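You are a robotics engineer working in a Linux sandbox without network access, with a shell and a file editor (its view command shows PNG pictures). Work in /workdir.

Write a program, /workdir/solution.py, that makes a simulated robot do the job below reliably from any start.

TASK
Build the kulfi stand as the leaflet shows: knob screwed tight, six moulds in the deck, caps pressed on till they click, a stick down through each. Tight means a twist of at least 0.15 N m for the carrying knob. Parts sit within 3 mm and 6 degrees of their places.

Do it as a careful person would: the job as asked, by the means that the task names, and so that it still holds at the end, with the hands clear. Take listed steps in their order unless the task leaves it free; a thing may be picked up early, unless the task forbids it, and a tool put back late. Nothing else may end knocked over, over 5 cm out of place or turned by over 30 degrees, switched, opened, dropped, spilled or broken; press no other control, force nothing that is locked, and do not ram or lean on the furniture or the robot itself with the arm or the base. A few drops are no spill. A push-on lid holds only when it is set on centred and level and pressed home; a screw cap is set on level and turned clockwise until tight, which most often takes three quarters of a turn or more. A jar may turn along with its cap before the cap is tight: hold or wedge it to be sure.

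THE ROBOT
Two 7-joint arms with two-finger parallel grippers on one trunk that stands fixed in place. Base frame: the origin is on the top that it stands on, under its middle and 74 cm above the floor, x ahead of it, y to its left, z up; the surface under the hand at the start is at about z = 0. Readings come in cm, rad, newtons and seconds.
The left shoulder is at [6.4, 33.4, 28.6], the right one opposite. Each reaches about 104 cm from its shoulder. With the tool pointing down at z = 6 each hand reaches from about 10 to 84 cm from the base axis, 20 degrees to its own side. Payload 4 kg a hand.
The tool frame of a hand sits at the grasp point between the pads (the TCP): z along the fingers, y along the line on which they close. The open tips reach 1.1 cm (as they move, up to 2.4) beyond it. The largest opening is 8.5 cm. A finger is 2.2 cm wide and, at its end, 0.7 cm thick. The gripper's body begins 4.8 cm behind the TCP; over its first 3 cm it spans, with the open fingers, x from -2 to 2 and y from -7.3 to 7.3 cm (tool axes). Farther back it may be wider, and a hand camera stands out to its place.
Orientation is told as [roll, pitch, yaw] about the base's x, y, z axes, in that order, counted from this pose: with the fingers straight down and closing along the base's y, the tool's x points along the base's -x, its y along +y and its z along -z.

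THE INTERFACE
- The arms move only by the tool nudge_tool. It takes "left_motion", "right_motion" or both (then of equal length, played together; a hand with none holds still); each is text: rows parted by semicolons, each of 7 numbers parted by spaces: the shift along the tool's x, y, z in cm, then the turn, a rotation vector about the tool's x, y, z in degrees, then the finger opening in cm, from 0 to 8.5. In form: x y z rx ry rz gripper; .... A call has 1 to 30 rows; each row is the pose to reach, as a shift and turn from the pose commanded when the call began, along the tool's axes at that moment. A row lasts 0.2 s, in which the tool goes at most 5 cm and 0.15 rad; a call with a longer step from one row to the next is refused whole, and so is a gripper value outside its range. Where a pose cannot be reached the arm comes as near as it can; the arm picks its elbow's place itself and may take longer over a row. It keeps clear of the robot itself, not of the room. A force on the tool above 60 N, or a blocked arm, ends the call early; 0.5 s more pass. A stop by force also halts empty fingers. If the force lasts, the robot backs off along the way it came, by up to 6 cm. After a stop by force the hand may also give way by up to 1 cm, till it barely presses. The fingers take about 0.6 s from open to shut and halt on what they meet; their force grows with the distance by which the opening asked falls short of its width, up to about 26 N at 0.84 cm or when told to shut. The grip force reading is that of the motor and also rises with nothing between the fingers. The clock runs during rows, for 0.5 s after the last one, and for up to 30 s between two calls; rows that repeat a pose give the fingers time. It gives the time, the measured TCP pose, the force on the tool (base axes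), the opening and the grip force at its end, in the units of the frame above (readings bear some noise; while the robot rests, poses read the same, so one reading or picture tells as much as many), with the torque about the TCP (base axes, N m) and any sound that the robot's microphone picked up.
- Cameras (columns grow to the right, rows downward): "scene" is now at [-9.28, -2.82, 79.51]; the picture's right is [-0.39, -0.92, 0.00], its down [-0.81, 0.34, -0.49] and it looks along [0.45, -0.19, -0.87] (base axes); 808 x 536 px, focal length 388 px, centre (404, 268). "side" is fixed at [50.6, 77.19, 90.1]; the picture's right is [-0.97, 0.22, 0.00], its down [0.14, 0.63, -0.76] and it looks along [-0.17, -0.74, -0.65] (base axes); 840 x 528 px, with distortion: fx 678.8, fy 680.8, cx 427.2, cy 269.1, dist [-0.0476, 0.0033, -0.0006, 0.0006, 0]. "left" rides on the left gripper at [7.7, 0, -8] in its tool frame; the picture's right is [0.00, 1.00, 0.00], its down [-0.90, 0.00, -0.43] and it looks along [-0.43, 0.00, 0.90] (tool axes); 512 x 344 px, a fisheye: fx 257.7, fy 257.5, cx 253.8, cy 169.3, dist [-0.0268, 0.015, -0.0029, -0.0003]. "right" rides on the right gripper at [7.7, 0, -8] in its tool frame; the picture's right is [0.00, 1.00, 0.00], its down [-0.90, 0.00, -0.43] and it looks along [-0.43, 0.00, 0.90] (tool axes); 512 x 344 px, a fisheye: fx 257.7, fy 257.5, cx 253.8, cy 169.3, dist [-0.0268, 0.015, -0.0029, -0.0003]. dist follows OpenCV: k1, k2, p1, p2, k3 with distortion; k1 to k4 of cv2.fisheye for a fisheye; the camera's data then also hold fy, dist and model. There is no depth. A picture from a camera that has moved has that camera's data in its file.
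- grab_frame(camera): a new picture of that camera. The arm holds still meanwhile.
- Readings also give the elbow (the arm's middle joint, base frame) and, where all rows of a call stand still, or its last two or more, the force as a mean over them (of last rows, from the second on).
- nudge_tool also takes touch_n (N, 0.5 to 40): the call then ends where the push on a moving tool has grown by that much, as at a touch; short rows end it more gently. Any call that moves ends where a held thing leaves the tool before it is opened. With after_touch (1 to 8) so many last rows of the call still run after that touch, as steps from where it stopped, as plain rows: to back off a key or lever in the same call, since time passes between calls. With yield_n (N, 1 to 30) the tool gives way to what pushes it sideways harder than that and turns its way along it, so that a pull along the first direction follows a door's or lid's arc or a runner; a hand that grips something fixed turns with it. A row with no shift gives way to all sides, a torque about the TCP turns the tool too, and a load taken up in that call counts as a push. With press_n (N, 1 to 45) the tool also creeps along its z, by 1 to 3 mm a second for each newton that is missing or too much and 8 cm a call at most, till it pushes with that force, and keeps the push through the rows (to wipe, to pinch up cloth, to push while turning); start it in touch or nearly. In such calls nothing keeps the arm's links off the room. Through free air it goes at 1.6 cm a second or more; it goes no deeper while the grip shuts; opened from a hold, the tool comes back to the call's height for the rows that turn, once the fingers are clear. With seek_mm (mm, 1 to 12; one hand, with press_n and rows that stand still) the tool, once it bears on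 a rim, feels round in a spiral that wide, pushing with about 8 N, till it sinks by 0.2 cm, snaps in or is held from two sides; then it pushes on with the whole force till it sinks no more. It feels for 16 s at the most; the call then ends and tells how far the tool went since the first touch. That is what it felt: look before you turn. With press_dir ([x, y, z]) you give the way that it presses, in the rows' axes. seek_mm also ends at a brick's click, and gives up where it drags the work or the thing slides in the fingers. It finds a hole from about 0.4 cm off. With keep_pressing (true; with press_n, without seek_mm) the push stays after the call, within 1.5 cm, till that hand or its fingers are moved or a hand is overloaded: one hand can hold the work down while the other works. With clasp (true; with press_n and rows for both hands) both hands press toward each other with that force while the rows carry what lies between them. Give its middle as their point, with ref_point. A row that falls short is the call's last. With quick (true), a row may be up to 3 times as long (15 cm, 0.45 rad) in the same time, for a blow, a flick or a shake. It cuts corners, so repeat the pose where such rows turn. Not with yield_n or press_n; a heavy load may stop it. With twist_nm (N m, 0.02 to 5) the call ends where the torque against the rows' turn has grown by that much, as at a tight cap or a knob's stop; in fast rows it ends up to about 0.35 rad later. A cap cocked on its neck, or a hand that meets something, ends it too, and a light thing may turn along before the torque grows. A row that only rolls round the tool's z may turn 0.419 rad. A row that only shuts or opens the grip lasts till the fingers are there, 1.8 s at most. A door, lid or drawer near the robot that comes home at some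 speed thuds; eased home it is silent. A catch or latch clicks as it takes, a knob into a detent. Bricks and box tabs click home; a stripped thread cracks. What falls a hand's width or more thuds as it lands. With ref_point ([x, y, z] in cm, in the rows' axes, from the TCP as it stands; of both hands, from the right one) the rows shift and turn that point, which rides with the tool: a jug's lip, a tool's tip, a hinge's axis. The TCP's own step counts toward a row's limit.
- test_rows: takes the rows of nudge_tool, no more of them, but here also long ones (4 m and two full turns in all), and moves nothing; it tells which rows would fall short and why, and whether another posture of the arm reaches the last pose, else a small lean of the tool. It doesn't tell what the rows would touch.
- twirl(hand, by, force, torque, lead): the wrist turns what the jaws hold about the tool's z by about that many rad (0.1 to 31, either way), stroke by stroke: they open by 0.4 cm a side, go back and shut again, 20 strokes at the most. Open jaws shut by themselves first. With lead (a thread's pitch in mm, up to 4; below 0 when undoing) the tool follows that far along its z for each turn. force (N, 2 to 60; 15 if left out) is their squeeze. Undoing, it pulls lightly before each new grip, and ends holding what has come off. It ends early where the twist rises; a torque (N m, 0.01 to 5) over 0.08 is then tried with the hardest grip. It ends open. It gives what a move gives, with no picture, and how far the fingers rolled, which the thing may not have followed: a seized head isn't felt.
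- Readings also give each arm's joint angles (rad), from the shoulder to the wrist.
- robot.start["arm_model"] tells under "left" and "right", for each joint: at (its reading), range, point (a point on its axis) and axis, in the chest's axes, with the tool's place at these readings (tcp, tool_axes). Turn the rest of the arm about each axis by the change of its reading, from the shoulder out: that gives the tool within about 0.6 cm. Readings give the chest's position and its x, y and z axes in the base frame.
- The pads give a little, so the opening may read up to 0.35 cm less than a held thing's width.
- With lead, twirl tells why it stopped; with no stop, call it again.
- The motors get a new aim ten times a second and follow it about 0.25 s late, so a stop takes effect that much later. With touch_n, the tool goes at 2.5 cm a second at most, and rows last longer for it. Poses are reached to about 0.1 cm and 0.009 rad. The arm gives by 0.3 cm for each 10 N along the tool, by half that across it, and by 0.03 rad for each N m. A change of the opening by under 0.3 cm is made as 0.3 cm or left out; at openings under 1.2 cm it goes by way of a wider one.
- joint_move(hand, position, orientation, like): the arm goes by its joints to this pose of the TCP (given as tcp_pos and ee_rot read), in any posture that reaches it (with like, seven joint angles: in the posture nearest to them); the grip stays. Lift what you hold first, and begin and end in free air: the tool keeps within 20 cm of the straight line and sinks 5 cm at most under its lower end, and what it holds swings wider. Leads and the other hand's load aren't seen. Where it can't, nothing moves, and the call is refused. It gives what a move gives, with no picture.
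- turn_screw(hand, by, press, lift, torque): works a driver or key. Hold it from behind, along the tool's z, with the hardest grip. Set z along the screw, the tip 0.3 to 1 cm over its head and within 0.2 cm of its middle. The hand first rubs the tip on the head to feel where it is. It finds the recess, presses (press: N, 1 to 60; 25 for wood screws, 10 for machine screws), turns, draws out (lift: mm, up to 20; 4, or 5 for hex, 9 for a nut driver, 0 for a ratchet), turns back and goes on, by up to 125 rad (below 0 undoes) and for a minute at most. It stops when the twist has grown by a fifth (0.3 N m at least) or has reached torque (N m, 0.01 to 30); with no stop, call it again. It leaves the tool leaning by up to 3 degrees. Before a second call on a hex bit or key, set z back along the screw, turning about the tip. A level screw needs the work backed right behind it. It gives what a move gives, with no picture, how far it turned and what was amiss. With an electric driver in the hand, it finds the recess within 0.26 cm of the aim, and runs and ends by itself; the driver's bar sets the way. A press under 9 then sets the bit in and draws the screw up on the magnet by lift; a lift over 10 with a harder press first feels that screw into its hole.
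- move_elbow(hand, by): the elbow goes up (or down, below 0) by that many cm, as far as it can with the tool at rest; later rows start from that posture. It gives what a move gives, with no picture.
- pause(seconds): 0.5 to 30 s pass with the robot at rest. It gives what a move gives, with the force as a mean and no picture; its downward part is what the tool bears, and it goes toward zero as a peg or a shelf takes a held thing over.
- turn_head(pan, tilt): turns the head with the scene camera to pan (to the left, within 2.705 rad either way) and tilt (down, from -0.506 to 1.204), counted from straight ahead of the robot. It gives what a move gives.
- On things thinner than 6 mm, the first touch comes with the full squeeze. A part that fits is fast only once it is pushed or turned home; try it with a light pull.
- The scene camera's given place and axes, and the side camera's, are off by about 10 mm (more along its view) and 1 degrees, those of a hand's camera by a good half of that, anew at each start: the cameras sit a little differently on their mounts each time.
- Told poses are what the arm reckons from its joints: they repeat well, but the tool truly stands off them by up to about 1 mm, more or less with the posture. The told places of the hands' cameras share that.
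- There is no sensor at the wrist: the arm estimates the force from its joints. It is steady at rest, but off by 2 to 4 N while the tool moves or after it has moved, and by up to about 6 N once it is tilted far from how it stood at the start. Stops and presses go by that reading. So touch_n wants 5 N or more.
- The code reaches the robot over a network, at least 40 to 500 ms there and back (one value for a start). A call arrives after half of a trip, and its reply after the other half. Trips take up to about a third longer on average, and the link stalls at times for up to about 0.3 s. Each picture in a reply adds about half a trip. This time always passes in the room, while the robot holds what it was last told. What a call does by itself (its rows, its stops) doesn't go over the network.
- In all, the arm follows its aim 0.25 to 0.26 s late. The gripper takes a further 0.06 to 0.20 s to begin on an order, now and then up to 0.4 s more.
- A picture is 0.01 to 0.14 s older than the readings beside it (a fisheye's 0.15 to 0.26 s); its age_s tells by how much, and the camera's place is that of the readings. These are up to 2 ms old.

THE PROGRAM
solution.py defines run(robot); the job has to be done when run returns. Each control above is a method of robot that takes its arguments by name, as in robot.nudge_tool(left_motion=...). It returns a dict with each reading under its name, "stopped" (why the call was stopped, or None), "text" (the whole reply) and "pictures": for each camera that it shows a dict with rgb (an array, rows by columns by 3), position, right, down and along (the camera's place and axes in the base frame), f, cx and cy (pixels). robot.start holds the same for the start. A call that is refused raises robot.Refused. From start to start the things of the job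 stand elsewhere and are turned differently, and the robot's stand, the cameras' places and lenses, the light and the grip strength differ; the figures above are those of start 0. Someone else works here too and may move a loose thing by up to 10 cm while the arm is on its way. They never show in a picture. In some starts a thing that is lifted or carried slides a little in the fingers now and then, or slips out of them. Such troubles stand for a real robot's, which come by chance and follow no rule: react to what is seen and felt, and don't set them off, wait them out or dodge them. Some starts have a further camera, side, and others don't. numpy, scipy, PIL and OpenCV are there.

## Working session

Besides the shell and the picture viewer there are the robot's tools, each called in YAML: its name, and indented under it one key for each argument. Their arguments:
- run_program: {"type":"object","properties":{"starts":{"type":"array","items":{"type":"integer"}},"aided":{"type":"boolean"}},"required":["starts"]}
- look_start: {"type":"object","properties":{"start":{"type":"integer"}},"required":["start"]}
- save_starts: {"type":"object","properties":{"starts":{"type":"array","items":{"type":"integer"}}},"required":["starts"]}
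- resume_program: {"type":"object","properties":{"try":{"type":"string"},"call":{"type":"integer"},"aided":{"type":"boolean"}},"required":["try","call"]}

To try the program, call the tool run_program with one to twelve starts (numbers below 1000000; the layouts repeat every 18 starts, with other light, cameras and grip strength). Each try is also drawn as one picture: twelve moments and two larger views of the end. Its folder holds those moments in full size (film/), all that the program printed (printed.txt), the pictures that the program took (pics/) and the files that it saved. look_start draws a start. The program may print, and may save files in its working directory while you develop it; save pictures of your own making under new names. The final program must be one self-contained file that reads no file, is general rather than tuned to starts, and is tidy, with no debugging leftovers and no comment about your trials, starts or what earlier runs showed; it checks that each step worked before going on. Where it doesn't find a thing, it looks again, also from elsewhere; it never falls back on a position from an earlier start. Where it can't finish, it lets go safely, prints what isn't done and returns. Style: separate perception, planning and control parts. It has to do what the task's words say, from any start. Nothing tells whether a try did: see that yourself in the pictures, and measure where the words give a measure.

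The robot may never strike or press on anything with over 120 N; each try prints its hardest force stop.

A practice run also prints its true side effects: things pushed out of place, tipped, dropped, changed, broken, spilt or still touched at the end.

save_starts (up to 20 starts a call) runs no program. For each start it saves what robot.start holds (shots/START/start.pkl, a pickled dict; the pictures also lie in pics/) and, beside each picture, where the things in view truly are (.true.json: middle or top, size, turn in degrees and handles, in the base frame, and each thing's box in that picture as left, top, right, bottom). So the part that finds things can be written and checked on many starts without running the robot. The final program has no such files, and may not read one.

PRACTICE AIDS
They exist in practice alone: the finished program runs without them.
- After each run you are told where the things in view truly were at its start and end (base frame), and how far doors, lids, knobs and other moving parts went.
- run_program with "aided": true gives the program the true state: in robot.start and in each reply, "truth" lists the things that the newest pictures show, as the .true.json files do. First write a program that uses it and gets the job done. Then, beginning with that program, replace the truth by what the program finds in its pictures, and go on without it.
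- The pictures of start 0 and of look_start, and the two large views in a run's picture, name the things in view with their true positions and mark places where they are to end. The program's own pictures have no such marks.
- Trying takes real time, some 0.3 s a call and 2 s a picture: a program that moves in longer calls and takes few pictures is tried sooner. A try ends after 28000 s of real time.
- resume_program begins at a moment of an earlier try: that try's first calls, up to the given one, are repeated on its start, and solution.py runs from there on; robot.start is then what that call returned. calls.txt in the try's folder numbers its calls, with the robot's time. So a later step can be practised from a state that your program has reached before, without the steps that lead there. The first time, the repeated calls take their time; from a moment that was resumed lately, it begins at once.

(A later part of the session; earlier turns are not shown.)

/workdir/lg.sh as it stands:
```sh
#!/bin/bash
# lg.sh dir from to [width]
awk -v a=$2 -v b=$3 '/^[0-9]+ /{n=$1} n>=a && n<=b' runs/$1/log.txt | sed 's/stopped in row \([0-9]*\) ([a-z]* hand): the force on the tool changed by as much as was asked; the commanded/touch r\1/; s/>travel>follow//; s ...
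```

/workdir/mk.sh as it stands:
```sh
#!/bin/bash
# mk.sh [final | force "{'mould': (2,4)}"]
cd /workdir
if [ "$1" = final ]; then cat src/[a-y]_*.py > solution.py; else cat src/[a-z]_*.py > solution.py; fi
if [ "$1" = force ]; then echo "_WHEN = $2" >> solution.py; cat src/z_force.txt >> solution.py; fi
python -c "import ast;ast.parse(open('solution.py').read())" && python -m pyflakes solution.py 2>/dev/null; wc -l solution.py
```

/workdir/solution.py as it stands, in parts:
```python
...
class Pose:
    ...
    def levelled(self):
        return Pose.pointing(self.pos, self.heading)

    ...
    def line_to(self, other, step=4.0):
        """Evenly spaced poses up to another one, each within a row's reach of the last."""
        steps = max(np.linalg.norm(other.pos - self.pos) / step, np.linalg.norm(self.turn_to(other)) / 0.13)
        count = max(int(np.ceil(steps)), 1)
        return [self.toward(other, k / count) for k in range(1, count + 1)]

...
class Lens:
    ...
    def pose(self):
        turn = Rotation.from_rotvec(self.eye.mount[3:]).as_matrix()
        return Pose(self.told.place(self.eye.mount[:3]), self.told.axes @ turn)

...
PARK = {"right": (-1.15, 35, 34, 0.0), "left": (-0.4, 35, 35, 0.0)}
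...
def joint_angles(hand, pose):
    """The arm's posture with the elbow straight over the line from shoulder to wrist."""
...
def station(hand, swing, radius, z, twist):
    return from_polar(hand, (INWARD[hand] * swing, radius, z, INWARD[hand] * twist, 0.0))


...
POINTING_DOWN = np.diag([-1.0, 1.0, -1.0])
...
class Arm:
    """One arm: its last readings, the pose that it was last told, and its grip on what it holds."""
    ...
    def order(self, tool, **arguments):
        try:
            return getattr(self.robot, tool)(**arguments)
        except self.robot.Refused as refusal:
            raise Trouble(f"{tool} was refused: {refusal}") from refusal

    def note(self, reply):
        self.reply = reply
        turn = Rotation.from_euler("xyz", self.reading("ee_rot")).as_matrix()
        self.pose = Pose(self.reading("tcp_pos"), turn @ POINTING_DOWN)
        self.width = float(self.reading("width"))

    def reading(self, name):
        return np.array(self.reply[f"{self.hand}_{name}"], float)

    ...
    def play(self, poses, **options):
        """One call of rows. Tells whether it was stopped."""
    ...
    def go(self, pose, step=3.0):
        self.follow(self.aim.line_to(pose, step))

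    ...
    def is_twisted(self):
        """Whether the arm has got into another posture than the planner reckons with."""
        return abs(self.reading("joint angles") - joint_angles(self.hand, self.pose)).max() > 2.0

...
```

View /workdir/v/a.png

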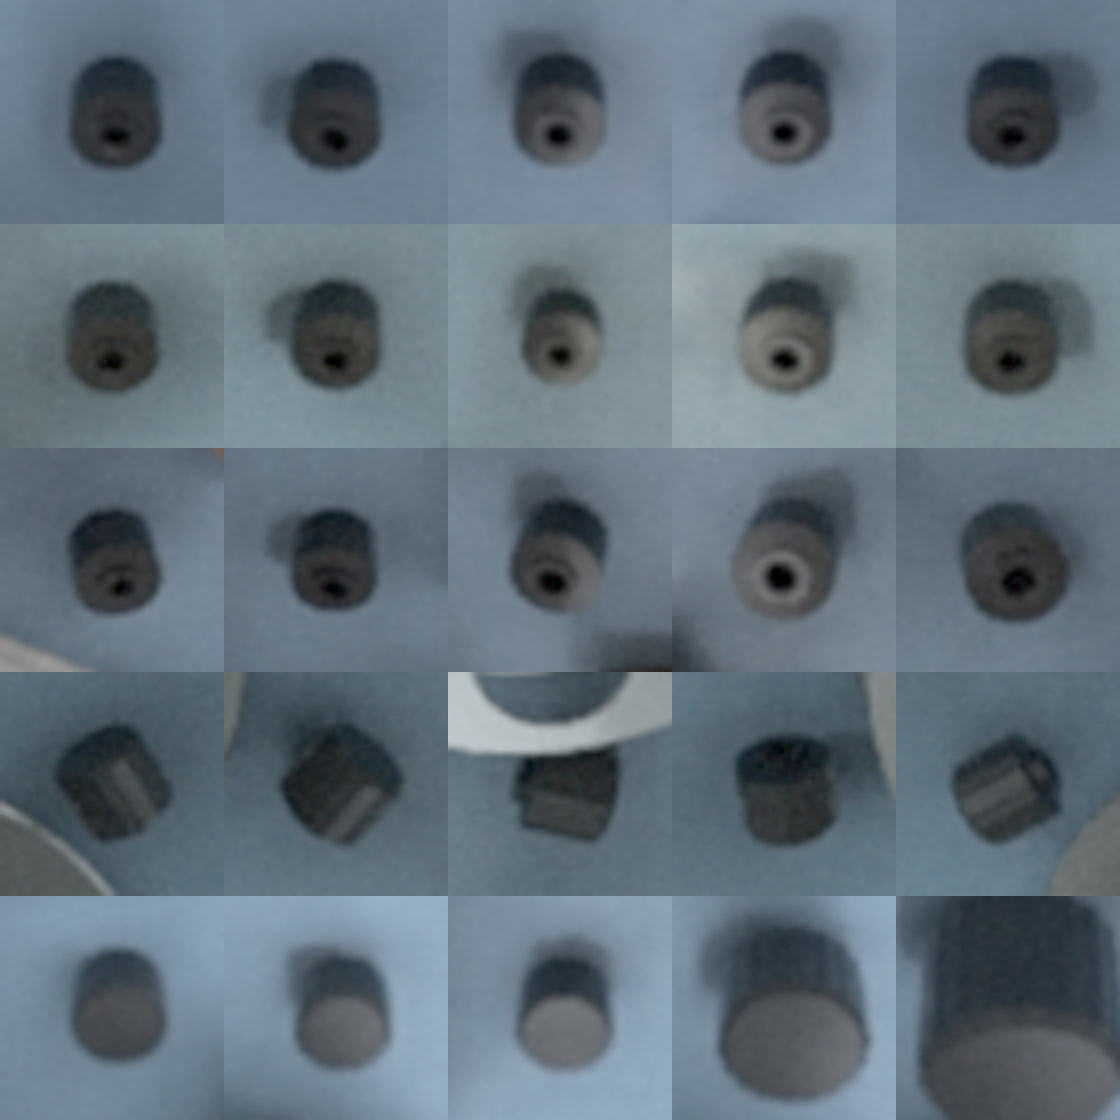

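```bash
cd /workdir; ./lg.sh 019_start11 86 106 170 | head -24; echo ...; ./lg.sh 019_start11 125 175 170 | grep "knob at\|!!\|transfer\|seize" | tail -9;  for s in 0 4 6 8 9 13 15; do echo == $s; ./lg.sh 019_start$s 60 260 230 | grep "#\s*\(plan\|push\|track\) knob" | uniq | cut -c5-130| head -5; done
```

```text
86 148s knob>pick>approach>follow>order r [17.26,-39.48,17.23] F [0,2,-0] w 4.83 q3 0.2 q7 0.1   
87 150s knob>pick>approach>follow>order r [14.15,-40.18,15.34] F [1,1,1] Mz -0.15 w 4.83 q3 0.4 q7 0.1   
   # knob at [13.72,-39.86] z0.00: [13.51,-40.03] yaw -0.000 g -0.03 sup 0.89 seen 1.00
89 151s knob>pick>go>follow>order r [13.8,-40.32,7.39] F [-0,1,-1] Mz -0.28 w 4.83 q3 0.3 q7 0.3   
   # knob at [13.51,-40.03] z0.00: NOT [13.6,-39.83] yaw -0.000 g 0.17 sup 0.47 seen 1.00
   # find_again knob False [13.51,-40.03]
!! Setback: the knob isn't where it was.
91 153s back_off>rise>order r [13.86,-40.36,12.42] F [0,1,-1] Mz -0.10 w 4.83 q3 0.4 q7 0.2   
92 155s search>seek>views_from>follow>order r [12.71,-45.36,16.91] F [-1,0,-1] w 8.52 q3 0.6 q7 -0.2   
93 157s search>seek>views_from>follow>order r [10.56,-48.56,20.01] F [2,2,-0] w 8.52 q3 0.5 q7 -0.8   
95 160s search>seek>views_from>follow>order r [20.14,-46.16,19.96] F [-2,-0,-1] Mz 0.10 w 8.52 q3 0.4 q7 -0.1   
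97 163s search>seek>views_from>follow>order r [21.74,-36.56,19.99] F [1,-1,0] w 8.52 q3 0.2 q7 0.5   
   # recognise None
   # follow score 0.85 [13.58,-39.86,1.15] [-0.04,-0.2,0.98]
   # track knob mid [13.68,-39.86,1.4] axis [0,0,1]
   # transfer knob mid [13.68,-39.86,1.4] axis [0,0,1] cost 7.1 right at [14.05,-40.2,3.34] twist 0.0 lean -0.50 griplean -0.50 foot [1.16,-0,3.17] stop ([14.94,-0.5,3.34
100 167s knob>pick>approach>follow>order r [17.21,-39.55,17.18] F [1,1,1] w 4.83 q3 0.3 q7 0.1   
101 169s knob>pick>approach>follow>order r [14.07,-40.19,15.34] F [2,1,1] w 4.83 q3 0.4 q7 0.1   
   # knob at [13.68,-39.86] z0.00: [13.5,-40.01] yaw -0.000 g -0.03 sup 0.96 seen 1.00
103 171s knob>pick>go>follow>order r [13.8,-40.33,7.4] F [-0,-1,0] Mz -0.14 w 4.83 q3 0.4 q7 0.3   
   # knob at [13.5,-40.01] z0.00: NOT [13.64,-39.85] yaw 0.000 g 0.20 sup 0.57 seen 1.00
   # find_again knob False [13.5,-40.01]
!! Setback: the knob isn't where it was.
105 172s back_off>rise>order r [13.85,-40.35,12.45] F [0,0,-2] Mz -0.24 w 4.83 q3 0.5 q7 0.2   
...
   # knob at [13.5,-40.04] z0.00: [13.59,-39.96] yaw 0.000 g 0.07 sup 0.62 seen 1.00
135 214s knob>pick>seize>set_fingers>order r [13.96,-40.27,3.35] F [-0,1,2] w 2.97 q3 0.4 q7 0.5   
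   # transfer knob mid [15.09,-0.93,1.4] axis [0,0,1] cost 0.7 right at [15.09,-0.93,3.1] twist 0.4 lean 0.00 griplean 0.00 foot [0,-0,3.1] stop None
   # knob at [15.09,-0.93] z0.00: [15.14,-1] yaw 2.423 g -0.02 sup 0.92 seen 1.00
   # knob at [15.14,-1] z0.00: [15.16,-1.01] yaw 2.423 g -0.03 sup 0.93 seen 1.00
152 237s knob>pick>seize>set_fingers>order r [15.17,-1.02,3.05] F [-0,2,2] w 2.97 q3 -0.2 q7 0.0   
   # knob at [44.53,-23.53] z11.58: [44.51,-23.43] yaw 3.267 g -0.08 sup 1.00 seen 0.72
170 270s knob>screw>seize>set_fingers>order r [40.32,-20.79,11.4] F [-0,0,-0] w 3.0 q3 -0.5 q7 1.8   
175 284s knob>screw>seize>set_fingers>order r [40.29,-20.77,11.32] F [-0,2,0] w 2.91 q3 -0.5 q7 1.8   
== 0
 track knob mid [42.98,-37.87,1.4] axis [0,0,1]
== 4
 track knob mid [25.88,-32.72,1.4] axis [0,0,1]
== 6
 track knob mid [44.73,9.54,1.4] axis [0,0,1]
== 8
 track knob mid [55.59,-59.33,1.4] axis [0,0,1]
== 9
 track knob mid [46.67,-26.8,1.4] axis [0,0,1]
== 13
 track knob mid [11.53,-42.63,1.4] axis [0,0,1]
== 15
 track knob mid [55.07,-46.17,1.4] axis [0,0,1]
```

```bash
cd /workdir; awk '/^[0-9]+ /{n=$1} /^!!/{print n, $0}' runs/019_start0/log.txt | uniq -f1;  n=$(awk '/^[0-9]+ /{n=$1} /didn.t get where/{print n; exit}' runs/019_start0/log.txt); ./lg.sh 019_start0 $((n-14)) $((n+16)) 210 | cut -c1-250
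```

```text
76 !! Setback: the knob DROP.
188 !! Setback: the mould DROP.
225 !! Setback: the right hand didn't get where it was sent.
233 !! Setback: the right hand can't reach the stand.
297 !! Setback: the mould DROP.
665 !! Setback: the stick DROP.
704 !! Setback: the right arm can't get into its working posture.
740 !! GIVE UP stick the same step fails again and again
801 !! The kulfi stand is built.
   # recognise None
   # follow score 0.84 [31.7,-10.18,2.22] [-0.99,-0.08,0.13]
   # track mould mid [31.69,-10.18,1.72] axis [-0.99,-0.08,0.11] astray
   # plan mould mid [31.69,-10.18,1.72] axis [-0.99,-0.08,0.11] astray cost 4.0 right at [30.95,-10.24,3.86] twist 2.5 lean 0.00 griplean 1.46 foot [-4.97,-0,2.6] stop ([46.18,5.91,5.22],1.46)
212 423s mould>pick_fallen>approach>lift_elbow>order r [22.75,-9.16,19.97] F [-0,-0,1] Mz -0.11 w 8.48 q3 -1.0 q7 1.8 {'by': 7.426971534825185}  
214 426s mould>pick_fallen>approach>follow>order r [31,-10.2,15.85] F [-0,-1,-0] w 6.02 q3 -0.9 q7 2.0   
215 428s mould>pick_fallen>approach>lift_elbow>order r [30.97,-10.21,15.87] F [-0,0,1] Mz -0.12 w 6.02 q3 -0.4 q7 2.3 {'by': 2.0064668631046487}  
216 429s mould>pick_fallen>go>follow>order r [30.91,-10.25,8.87] F [1,0,1] Mz -0.12 w 6.02 q3 -0.4 q7 2.2   
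217 433s mould>pick_fallen>lower>slide>order r [30.93,-10.21,3.71] F [0,1,1] Mz -0.11 w 6.02 q3 -0.3 q7 2.1 {t6.0}  
218 435s mould>pick_fallen>seize>set_fingers>order r [30.94,-10.22,3.74] F [-1,0,1] w 3.9 q3 -0.3 q7 2.1   
219 436s mould>pick_fallen>rise>order r [30.92,-10.22,6.73] F [-0,-1,-1] Mz -0.20 w 3.9 q3 -0.3 q7 2.2   
220 mould>set_down>approach>can_follow>order test: right hand would fall short: row 10,11,12,13,14,15,16 (row 10: joint 6,7 at its end (1 is at the shoulder); short by 0.6 cm and 1.361 rad; another posture of t
221 438s mould>put_aside>rise>order r [30.9,-10.24,10.75] F [0,-0,-0] Mz -0.12 w 3.9 q3 -0.4 q7 2.2   
223 440s mould>put_aside>set_down>approach>follow>order r [32.52,-2.97,17.32] F [-1,0,1] Mz -0.20 w 3.9 q3 -0.4 q7 2.3   
224 442s mould>put_aside>set_down>approach>follow>order r [32.47,9.05,17.18] F [1,1,1] w 3.9 q3 -0.5 q7 2.2   
225 444s mould>put_aside>set_down>approach>follow>order r [31.33,13.94,9.83] F [-0,0,2] Mz -0.25 w 3.9 q3 -0.6 q7 2.3  STOP stopped in row 6 (right hand): the arm was blocked (forearm on something outside); the
!! Setback: the right hand didn't get where it was sent.
226 445s back_off>rise>order r [31.4,13.9,14.84] F [-0,0,1] Mz -0.22 w 3.9 q3 -0.6 q7 2.2   
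227 446s mould>insert>sight>put_aside>rise>order r [31.4,13.84,18.77] F [-1,-0,1] Mz -0.39 w 3.9 q3 -0.6 q7 2.2   
228 448s mould>insert>sight>put_aside>set_down>approach>lift_elbow>order r [31.38,13.88,18.79] F [0,0,2] Mz -0.28 w 3.9 q7 2.4 {'by': 3.7114871797480617}  
230 450s mould>insert>sight>put_aside>set_down>approach>follow>order r [28.75,13.28,8.16] F [-0,1,2] Mz -0.20 w 3.9 q7 2.5   
231 453s mould>insert>sight>put_aside>set_down>lower>slide>order r [28.83,13.51,5.56] F [0,0,2] Mz -0.20 w 3.9 q7 2.5 {t6.0}  
232 454s mould>insert>sight>put_aside>set_down>release>set_fingers>order r [28.79,13.62,5.69] F [-0,-0,2] Mz -0.38 w 6.02 q7 2.5   
233 455s mould>insert>sight>put_aside>set_down>rise>order r [28.84,13.28,10.97] F [0,0,1] Mz -0.21 w 6.02 q7 2.5   
!! Setback: the right hand can't reach the stand.
234 456s back_off>rise>order r [28.92,13.3,16.06] F [-0,1,2] Mz -0.12 w 6.02 q7 2.4   
235 459s search>seek>views_from>follow>order r [30.32,15.14,35.49] F [-2,-1,1] Mz -0.45 w 8.48 q3 -0.3 q7 2.1   
236 462s search>seek>views_from>follow>order r [33.79,18.55,35.56] F [-2,-4,0] Mz -0.33 w 8.48 q3 -0.3 q7 1.6   
237 465s search>seek>views_from>follow>order r [34.96,17.49,35.53] F [-3,-4,-0] Mz 0.17 w 8.48 q3 1.1 q7 -0.5   
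238 467s search>seek>views_from>follow>order r [33.64,12.95,35.43] F [-1,-0,1] w 8.48 q3 1.2 q7 -1.1   
239 469s search>seek>views_from>follow>order r [30.68,5.99,35.53] F [-0,0,0] w 8.48 q3 1.3 q7 -1.6   
240 471s search>seek>views_from>follow>order r [30.79,5.98,20.04] F [-1,-0,1] w 8.48 q3 1.2 q7 -1.5   
```

```bash
cd /workdir; n=$(awk '/^[0-9]+ /{n=$1} /working posture/{print n; exit}' runs/019_start0/log.txt); ./lg.sh 019_start0 $((n-16)) $((n+2)) 290
```

```text
   # recognise None
   # follow score 0.92 [32.63,-33.98,0.18] [0.85,-0.52,0.01]
   # track stick mid [32.63,-33.98,0.3] axis [0.85,-0.52,0] astray
   # plan stick mid [32.63,-33.98,0.3] axis [0.85,-0.52,0] astray cost 3.6 right at [38.21,-37.41,2.71] twist -0.4 lean -0.50 griplean 1.07 foot [-10.51,0,8.48] stop None
689 1180s stick>pick_fallen>approach>lift_elbow>order r [26.9,-27.07,20.03] F [-0,-0,0] w 8.48 q3 -1.8 q7 1.8 {'by': 7.173759404125072}  
691 1183s stick>pick_fallen>approach>follow>order r [30.2,-28.87,18.56] F [-0,0,-0] w 2.43 q3 -1.8 q7 1.6   
692 1185s stick>pick_fallen>approach>follow>order r [33.82,-31.79,17.02] F [-0,2,0] w 2.43 q3 -1.8 q7 1.2   
693 1187s stick>pick_fallen>approach>follow>order r [36.56,-34.99,15.6] F [1,1,1] Mz -0.11 w 2.43 q3 -1.8 q7 0.8   
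694 1190s stick>pick_fallen>approach>follow>lift_elbow>order r [36.52,-34.99,15.68] F [0,1,1] Mz -0.19 w 2.43 q3 -2.6 q7 0.3 {'by': 10.921662958398692}  
695 1191s stick>pick_fallen>approach>follow>order r [38.25,-37.44,14.68] F [0,0,1] Mz -0.17 w 2.43 q3 -2.2 q7 0.3   
696 1193s stick>pick_fallen>approach>lift_elbow>order r [38.24,-37.44,14.69] F [1,1,1] Mz -0.11 w 2.43 q3 -2.5 q7 0.2 {'by': 4.588941098075331}  
697 1194s stick>pick_fallen>go>follow>order r [38.21,-37.38,7.69] F [1,1,1] w 2.43 q3 -2.3 q7 0.3   
698 1199s stick>pick_fallen>lower>slide>order r [38.23,-37.37,2.64] F [1,1,2] w 2.43 q3 -2.3 q7 0.4 {t6.0}  
699 1200s stick>pick_fallen>seize>set_fingers>order r [38.3,-37.34,2.63] F [2,1,4] Mz -0.13 w 0.61 q3 -2.3 q7 0.4   
700 1201s stick>pick_fallen>rise>order r [38.18,-37.36,5.59] F [-0,2,0] Mz -0.11 w 0.61 q3 -2.3 q7 0.4   
701 1205s stick>insert>sight>inspect>measure>views_from>way_to>straighten>rise>order r [38.15,-37.36,36.01] F [0,-0,0] Mz -0.26 w 0.61 q3 -2.1 q7 0.2   
702 stick>insert>sight>inspect>measure>views_from>way_to>straighten>order REFUSED joint_move it found no way there; nothing moved
703 stick>insert>sight>inspect>measure>views_from>way_to>straighten>order REFUSED joint_move it found no way there; nothing moved
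704 stick>insert>sight>inspect>measure>views_from>way_to>straighten>order REFUSED joint_move it found no way there; nothing moved
!! Setback: the right arm can't get into its working posture.
705 1206s back_off>rise>order r [38.1,-37.46,36.45] F [-0,-0,-1] Mz -0.16 w 0.61 q3 -2.1 q7 0.2   
706 1207s stick>insert>sight>inspect>measure>views_from>way_to>straighten>rise>order r [38.13,-37.42,36.95] F [1,-0,0] w 0.61 q3 -2.1 q7 0.2   
```

```bash
cd /workdir; ./lg.sh 019_start0 665 688 150 | grep -v "#"; ./mk.sh final; cat >> solution.py <<'E'

def run(robot):
    np.set_printoptions(precision=2, suppress=True, linewidth=200)
    arm = Arm(robot, "right"); arm.opening = 0.0
    def show(t): print(t, arm.pose.pos, "q", arm.reading("joint angles"), "plan", joint_angles("right", arm.pose), "elbow", arm.reading("elbow"))
    def jm(t, pose, like):
        o = Rotation.from_matrix(pose.axes @ POINTING_DOWN).as_euler("xyz")
        try:
            arm.note(arm.order("joint_move", hand="right", position=pose.pos.tolist(), orientation=o.tolist(), like=np.array(like).tolist())); arm.aim = arm.pose
            show("OK " + t); return True
        except Trouble as e: print("NO", t, e)
    show("start")
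    park = station("right", *PARK["right"])
    jm("same pose", arm.pose, joint_angles("right", arm.pose))
    if arm.is_twisted():
        arm.go(arm.aim.levelled()); show("levelled")
        jm("same pose", arm.pose, joint_angles("right", arm.pose))
    for r in (28, 24, 34, 40, 46):
        if arm.is_twisted():
            arm.play(arm.aim.line_to(station("right", 0.0, r, 36, 0.0))); show("r %d" % r)
            jm("same pose", arm.pose, joint_angles("right", arm.pose))
    show("end")
E
```

```text
665 1132s stick>insert>sight>measure>views_from>follow>set_fingers>order r [33.38,-30.98,30.48] F [-0,-0,1] Mz -0.11 w 0.0 q7 0.3   
!! Setback: the stick DROP.
666 1134s back_off>rise>order r [33.4,-31.01,35.47] F [-0,0,-0] Mz -0.12 w 0.0 q7 0.3   
667 1138s search>seek>views_from>follow>order r [33.95,-37.57,27.02] F [0,-1,1] w 8.48 q7 -1.0   
668 1141s search>seek>views_from>follow>order r [33.15,-43.22,20.04] F [-0,1,0] Mz -0.22 w 8.48 q7 -2.0   
670 1144s search>seek>views_from>follow>order r [42.59,-45.84,20.02] F [0,0,0] Mz -0.10 w 8.48 q7 -0.9   
672 1147s search>seek>views_from>follow>order r [48.87,-38.41,20.03] F [-0,0,0] w 8.48 q3 -0.3 q7 -0.1   
674 1150s search>seek>views_from>follow>order r [44.49,-29.57,20.04] F [-0,-0,-0] w 8.48 q3 -0.6 q7 0.7   
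676 1154s search>seek>views_from>follow>order r [34.82,-29.85,19.96] F [-0,-0,-0] w 8.48 q3 -1.0 q7 1.8   
678 1159s search>seek>views_from>follow>order r [30.97,-36.31,20] F [1,0,1] Mz -0.19 w 8.48 q3 -0.6 q7 -0.0   
679 1164s search>seek>views_from>follow>order r [26.45,-40.47,20] F [2,1,0] Mz -0.31 w 8.48 q3 -0.4 q7 -1.9   
681 1167s search>seek>views_from>follow>order r [36.03,-42.28,19.99] F [0,-1,1] w 8.48 q3 -0.6 q7 -1.1   
683 1170s search>seek>views_from>follow>order r [41.63,-34.3,19.95] F [-0,-0,0] Mz -0.20 w 8.48 q3 -0.9 q7 -0.4   
685 1173s search>seek>views_from>follow>order r [36.58,-25.88,20.04] F [0,-1,0] Mz -0.13 w 8.48 q3 -1.3 q7 0.4   
687 1177s search>seek>views_from>follow>order r [26.93,-27.08,19.93] F [1,0,-0] Mz -0.10 w 8.48 q3 -1.9 q7 1.1   
2221 solution.py
```

resume_program:
  try: "019_start0"
  call: 701

```text
start 0: the program ran to its end; ended at 1214 s after 13 calls; force stops 0; side effects: kulfi stick1 is still touched; picture: runs/020_start0/film.png
truly, at the start (base frame, cm): kulfi stand base middle [37.8, -23.0, 4.4], turned -90.0 degrees; six-hole deck middle [48.6, 7.3, 1.1], turned -91.0 degrees; kulfi mould middle [7.6, -13.6, 4.3], turned -83.0 degrees; bamboo stick middle [47.2, -48.8, 7.4], turned 85.0 degrees; kulfi mould middle [47.4, -6.7, 4.3], turned -73.0 degrees; bamboo stick middle [46.8, -53.3, 7.4], turned 85.0 degrees; kulfi mould middle [9.5, 3.3, 4.3], turned 13.0 degrees; bamboo stick middle [46.4, -57.8, 7.4], turned 85.0 degrees; kulfi mould middle [32.0, 1.2, 4.3], turned -90.0 degrees; bamboo stick middle [51.2, -49.2, 7.4], turned 85.0 degrees; kulfi mould middle [39.9, -9.3, 4.3], turned 159.0 degrees; bamboo stick middle [50.8, -53.6, 7.4], turned 85.0 degrees; kulfi mould middle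 [25.9, -3.1, 4.3], turned -86.0 degrees; bamboo stick middle [50.4, -58.1, 7.4], turned 85.0 degrees; carrying knob middle [42.8, -39.5, 1.4], turned -77.0 degrees; mould cap middle [15.2, -24.1, 1.0], turned 163.0 degrees
truly, at the end (base frame, cm): kulfi stand base middle [37.8, -22.9, 4.4], turned -90.0 degrees; six-hole deck middle [37.8, -22.9, 6.5], turned -117.0 degrees; kulfi mould middle [38.1, -29.4, 4.9], turned 141.0 degrees; bamboo stick middle [43.6, -25.9, 7.8], turned 118.0 degrees; kulfi mould middle [43.2, -19.3, 4.9], turned -86.0 degrees; bamboo stick middle [47.3, -33.0, 30.8], turned -107.0 degrees; kulfi mould middle [43.6, -25.9, 4.9], turned -73.0 degrees; bamboo stick middle [46.4, -57.7, 7.4], turned 85.0 degrees; kulfi mould middle [31.8, -19.9, 4.9], turned -139.0 degrees; bamboo stick middle [43.2, -19.4, 7.8], turned 147.0 degrees; kulfi mould middle [32.2, -26.4, 4.9], turned 144.0 degrees; bamboo stick middle [50.8, -53.6, 7.4], turned 85.0 degrees; kulfi mould middle [37.4, -16.3, 4.9], turned 165.0 degrees; bamboo stick middle [50.4, -58.1, 7.4], turned 85.0 degrees; carrying knob middle [37.8, -22.9, 9.0], turned 110.0 degrees; mould cap middle [32.2, -26.4, 9.4], turned 60.0 degrees
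start [ 38.16 -37.37  35.99] q [-2.86 -0.53 -2.12  1.32 -0.36  2.02  0.16] plan [-0.26  0.37  0.    1.34 -0.14  1.9  -0.3 ] elbow [ 26.31 -25.5   64.69]
NO same pose joint_move was refused: it found no way there; nothing moved
levelled [ 38.12 -37.35  35.98] q [-2.29 -0.1  -1.98  1.64 -0.09  1.46 -0.24] plan [-0.13  0.03  0.    1.66  0.    1.45 -0.42] elbow [  8.1  -28.4   70.41]
NO same pose joint_move was refused: it found no way there; nothing moved
r 28 [ 34.02 -33.03  35.99] q [-2.1   0.1  -2.14  1.74  0.08  1.45 -0.06] plan [-0.   -0.08  0.    1.76 -0.    1.45  0.  ] elbow [  2.8  -35.39  70.49]
NO same pose joint_move was refused: it found no way there; nothing moved
r 24 [ 30.   -33.05  35.96] q [-2.11  0.25 -2.3   1.83  0.18  1.48 -0.23] plan [-0.   -0.18  0.    1.85 -0.    1.47  0.  ] elbow [ -0.51 -40.7   69.52]
NO same pose joint_move was refused: it found no way there; nothing moved
r 34 [ 40.04 -33.    36.04] q [-2.24 -0.16 -2.01  1.6  -0.15  1.48  0.23] plan [ 0.    0.07  0.    1.62  0.    1.45 -0.  ] elbow [  9.39 -26.3   70.01]
NO same pose joint_move was refused: it found no way there; nothing moved
r 40 [ 45.95 -32.97  35.9 ] q [-2.44 -0.35 -2.05  1.43 -0.31  1.55  0.38] plan [-0.    0.21  0.    1.45 -0.    1.48  0.01] elbow [ 16.5  -22.19  67.9 ]
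NO same pose joint_move was refused: it found no way there; nothing moved
r 46 [ 52.02 -33.01  35.99] q [-2.61 -0.5  -2.11  1.23 -0.42  1.63  0.41] plan [-0.    0.36  0.    1.25  0.    1.54  0.  ] elbow [ 23.  -21.2  65.3]
NO same pose joint_move was refused: it found no way there; nothing moved
end [ 52.02 -33.01  35.99] q [-2.61 -0.5  -2.11  1.23 -0.42  1.63  0.41] plan [-0.    0.36  0.    1.25  0.    1.54  0.  ] elbow [ 23.  -21.2  65.3]
```

```bash
cd /workdir; ls; wc -l src/*; cat mk.sh
```

```text
base.py
cal_r0.npy
ds.py
e1.py
e2.py
e3.py
ed.py
kin0.py
lg.sh
lib.py
m1.py
m2.py
m3.py
mk.sh
mock.sh
p1.py
p2.py
p3.py
p4.py
picof.py
pics
replay.py
runs
shots
show.py
solution.py
src
src_v1
src_v2
src_v3
start0
t_blk.py
t_cal.py
t_col.py
t_crop.py
t_find.py
t_gr.py
t_k2.py
t_kl.py
t_kn.py
t_kn2.py
t_map.py
t_mock.py
t_pics.py
t_plan.py
t_push.py
t_resc.py
t_ring.py
t_sl.py
t_stat.py
t_stray.py
t_tr.py
t_v.py
t_v2.py
t_v3.py
t_v4.py
t_w.py
t_x.py
v
vis0.py
x_drop.py
   187 src/a_head.py
   186 src/b_see.py
   175 src/c_find.py
   148 src/c_stray.py
   348 src/d_scene.py
   515 src/e_plan.py
   180 src/f_control.py
   482 src/g_job.py
    87 src/z_dev.py
    44 src/z_force.txt
  2352 total
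#!/bin/bash
# mk.sh [final | force "{'mould': (2,4)}"]
cd /workdir
if [ "$1" = final ]; then cat src/[a-y]_*.py > solution.py; else cat src/[a-z]_*.py > solution.py; fi
if [ "$1" = force ]; then echo "_WHEN = $2" >> solution.py; cat src/z_force.txt >> solution.py; fi
python -c "import ast;ast.parse(open('solution.py').read())" && python -m pyflakes solution.py 2>/dev/null; wc -l solution.py
```

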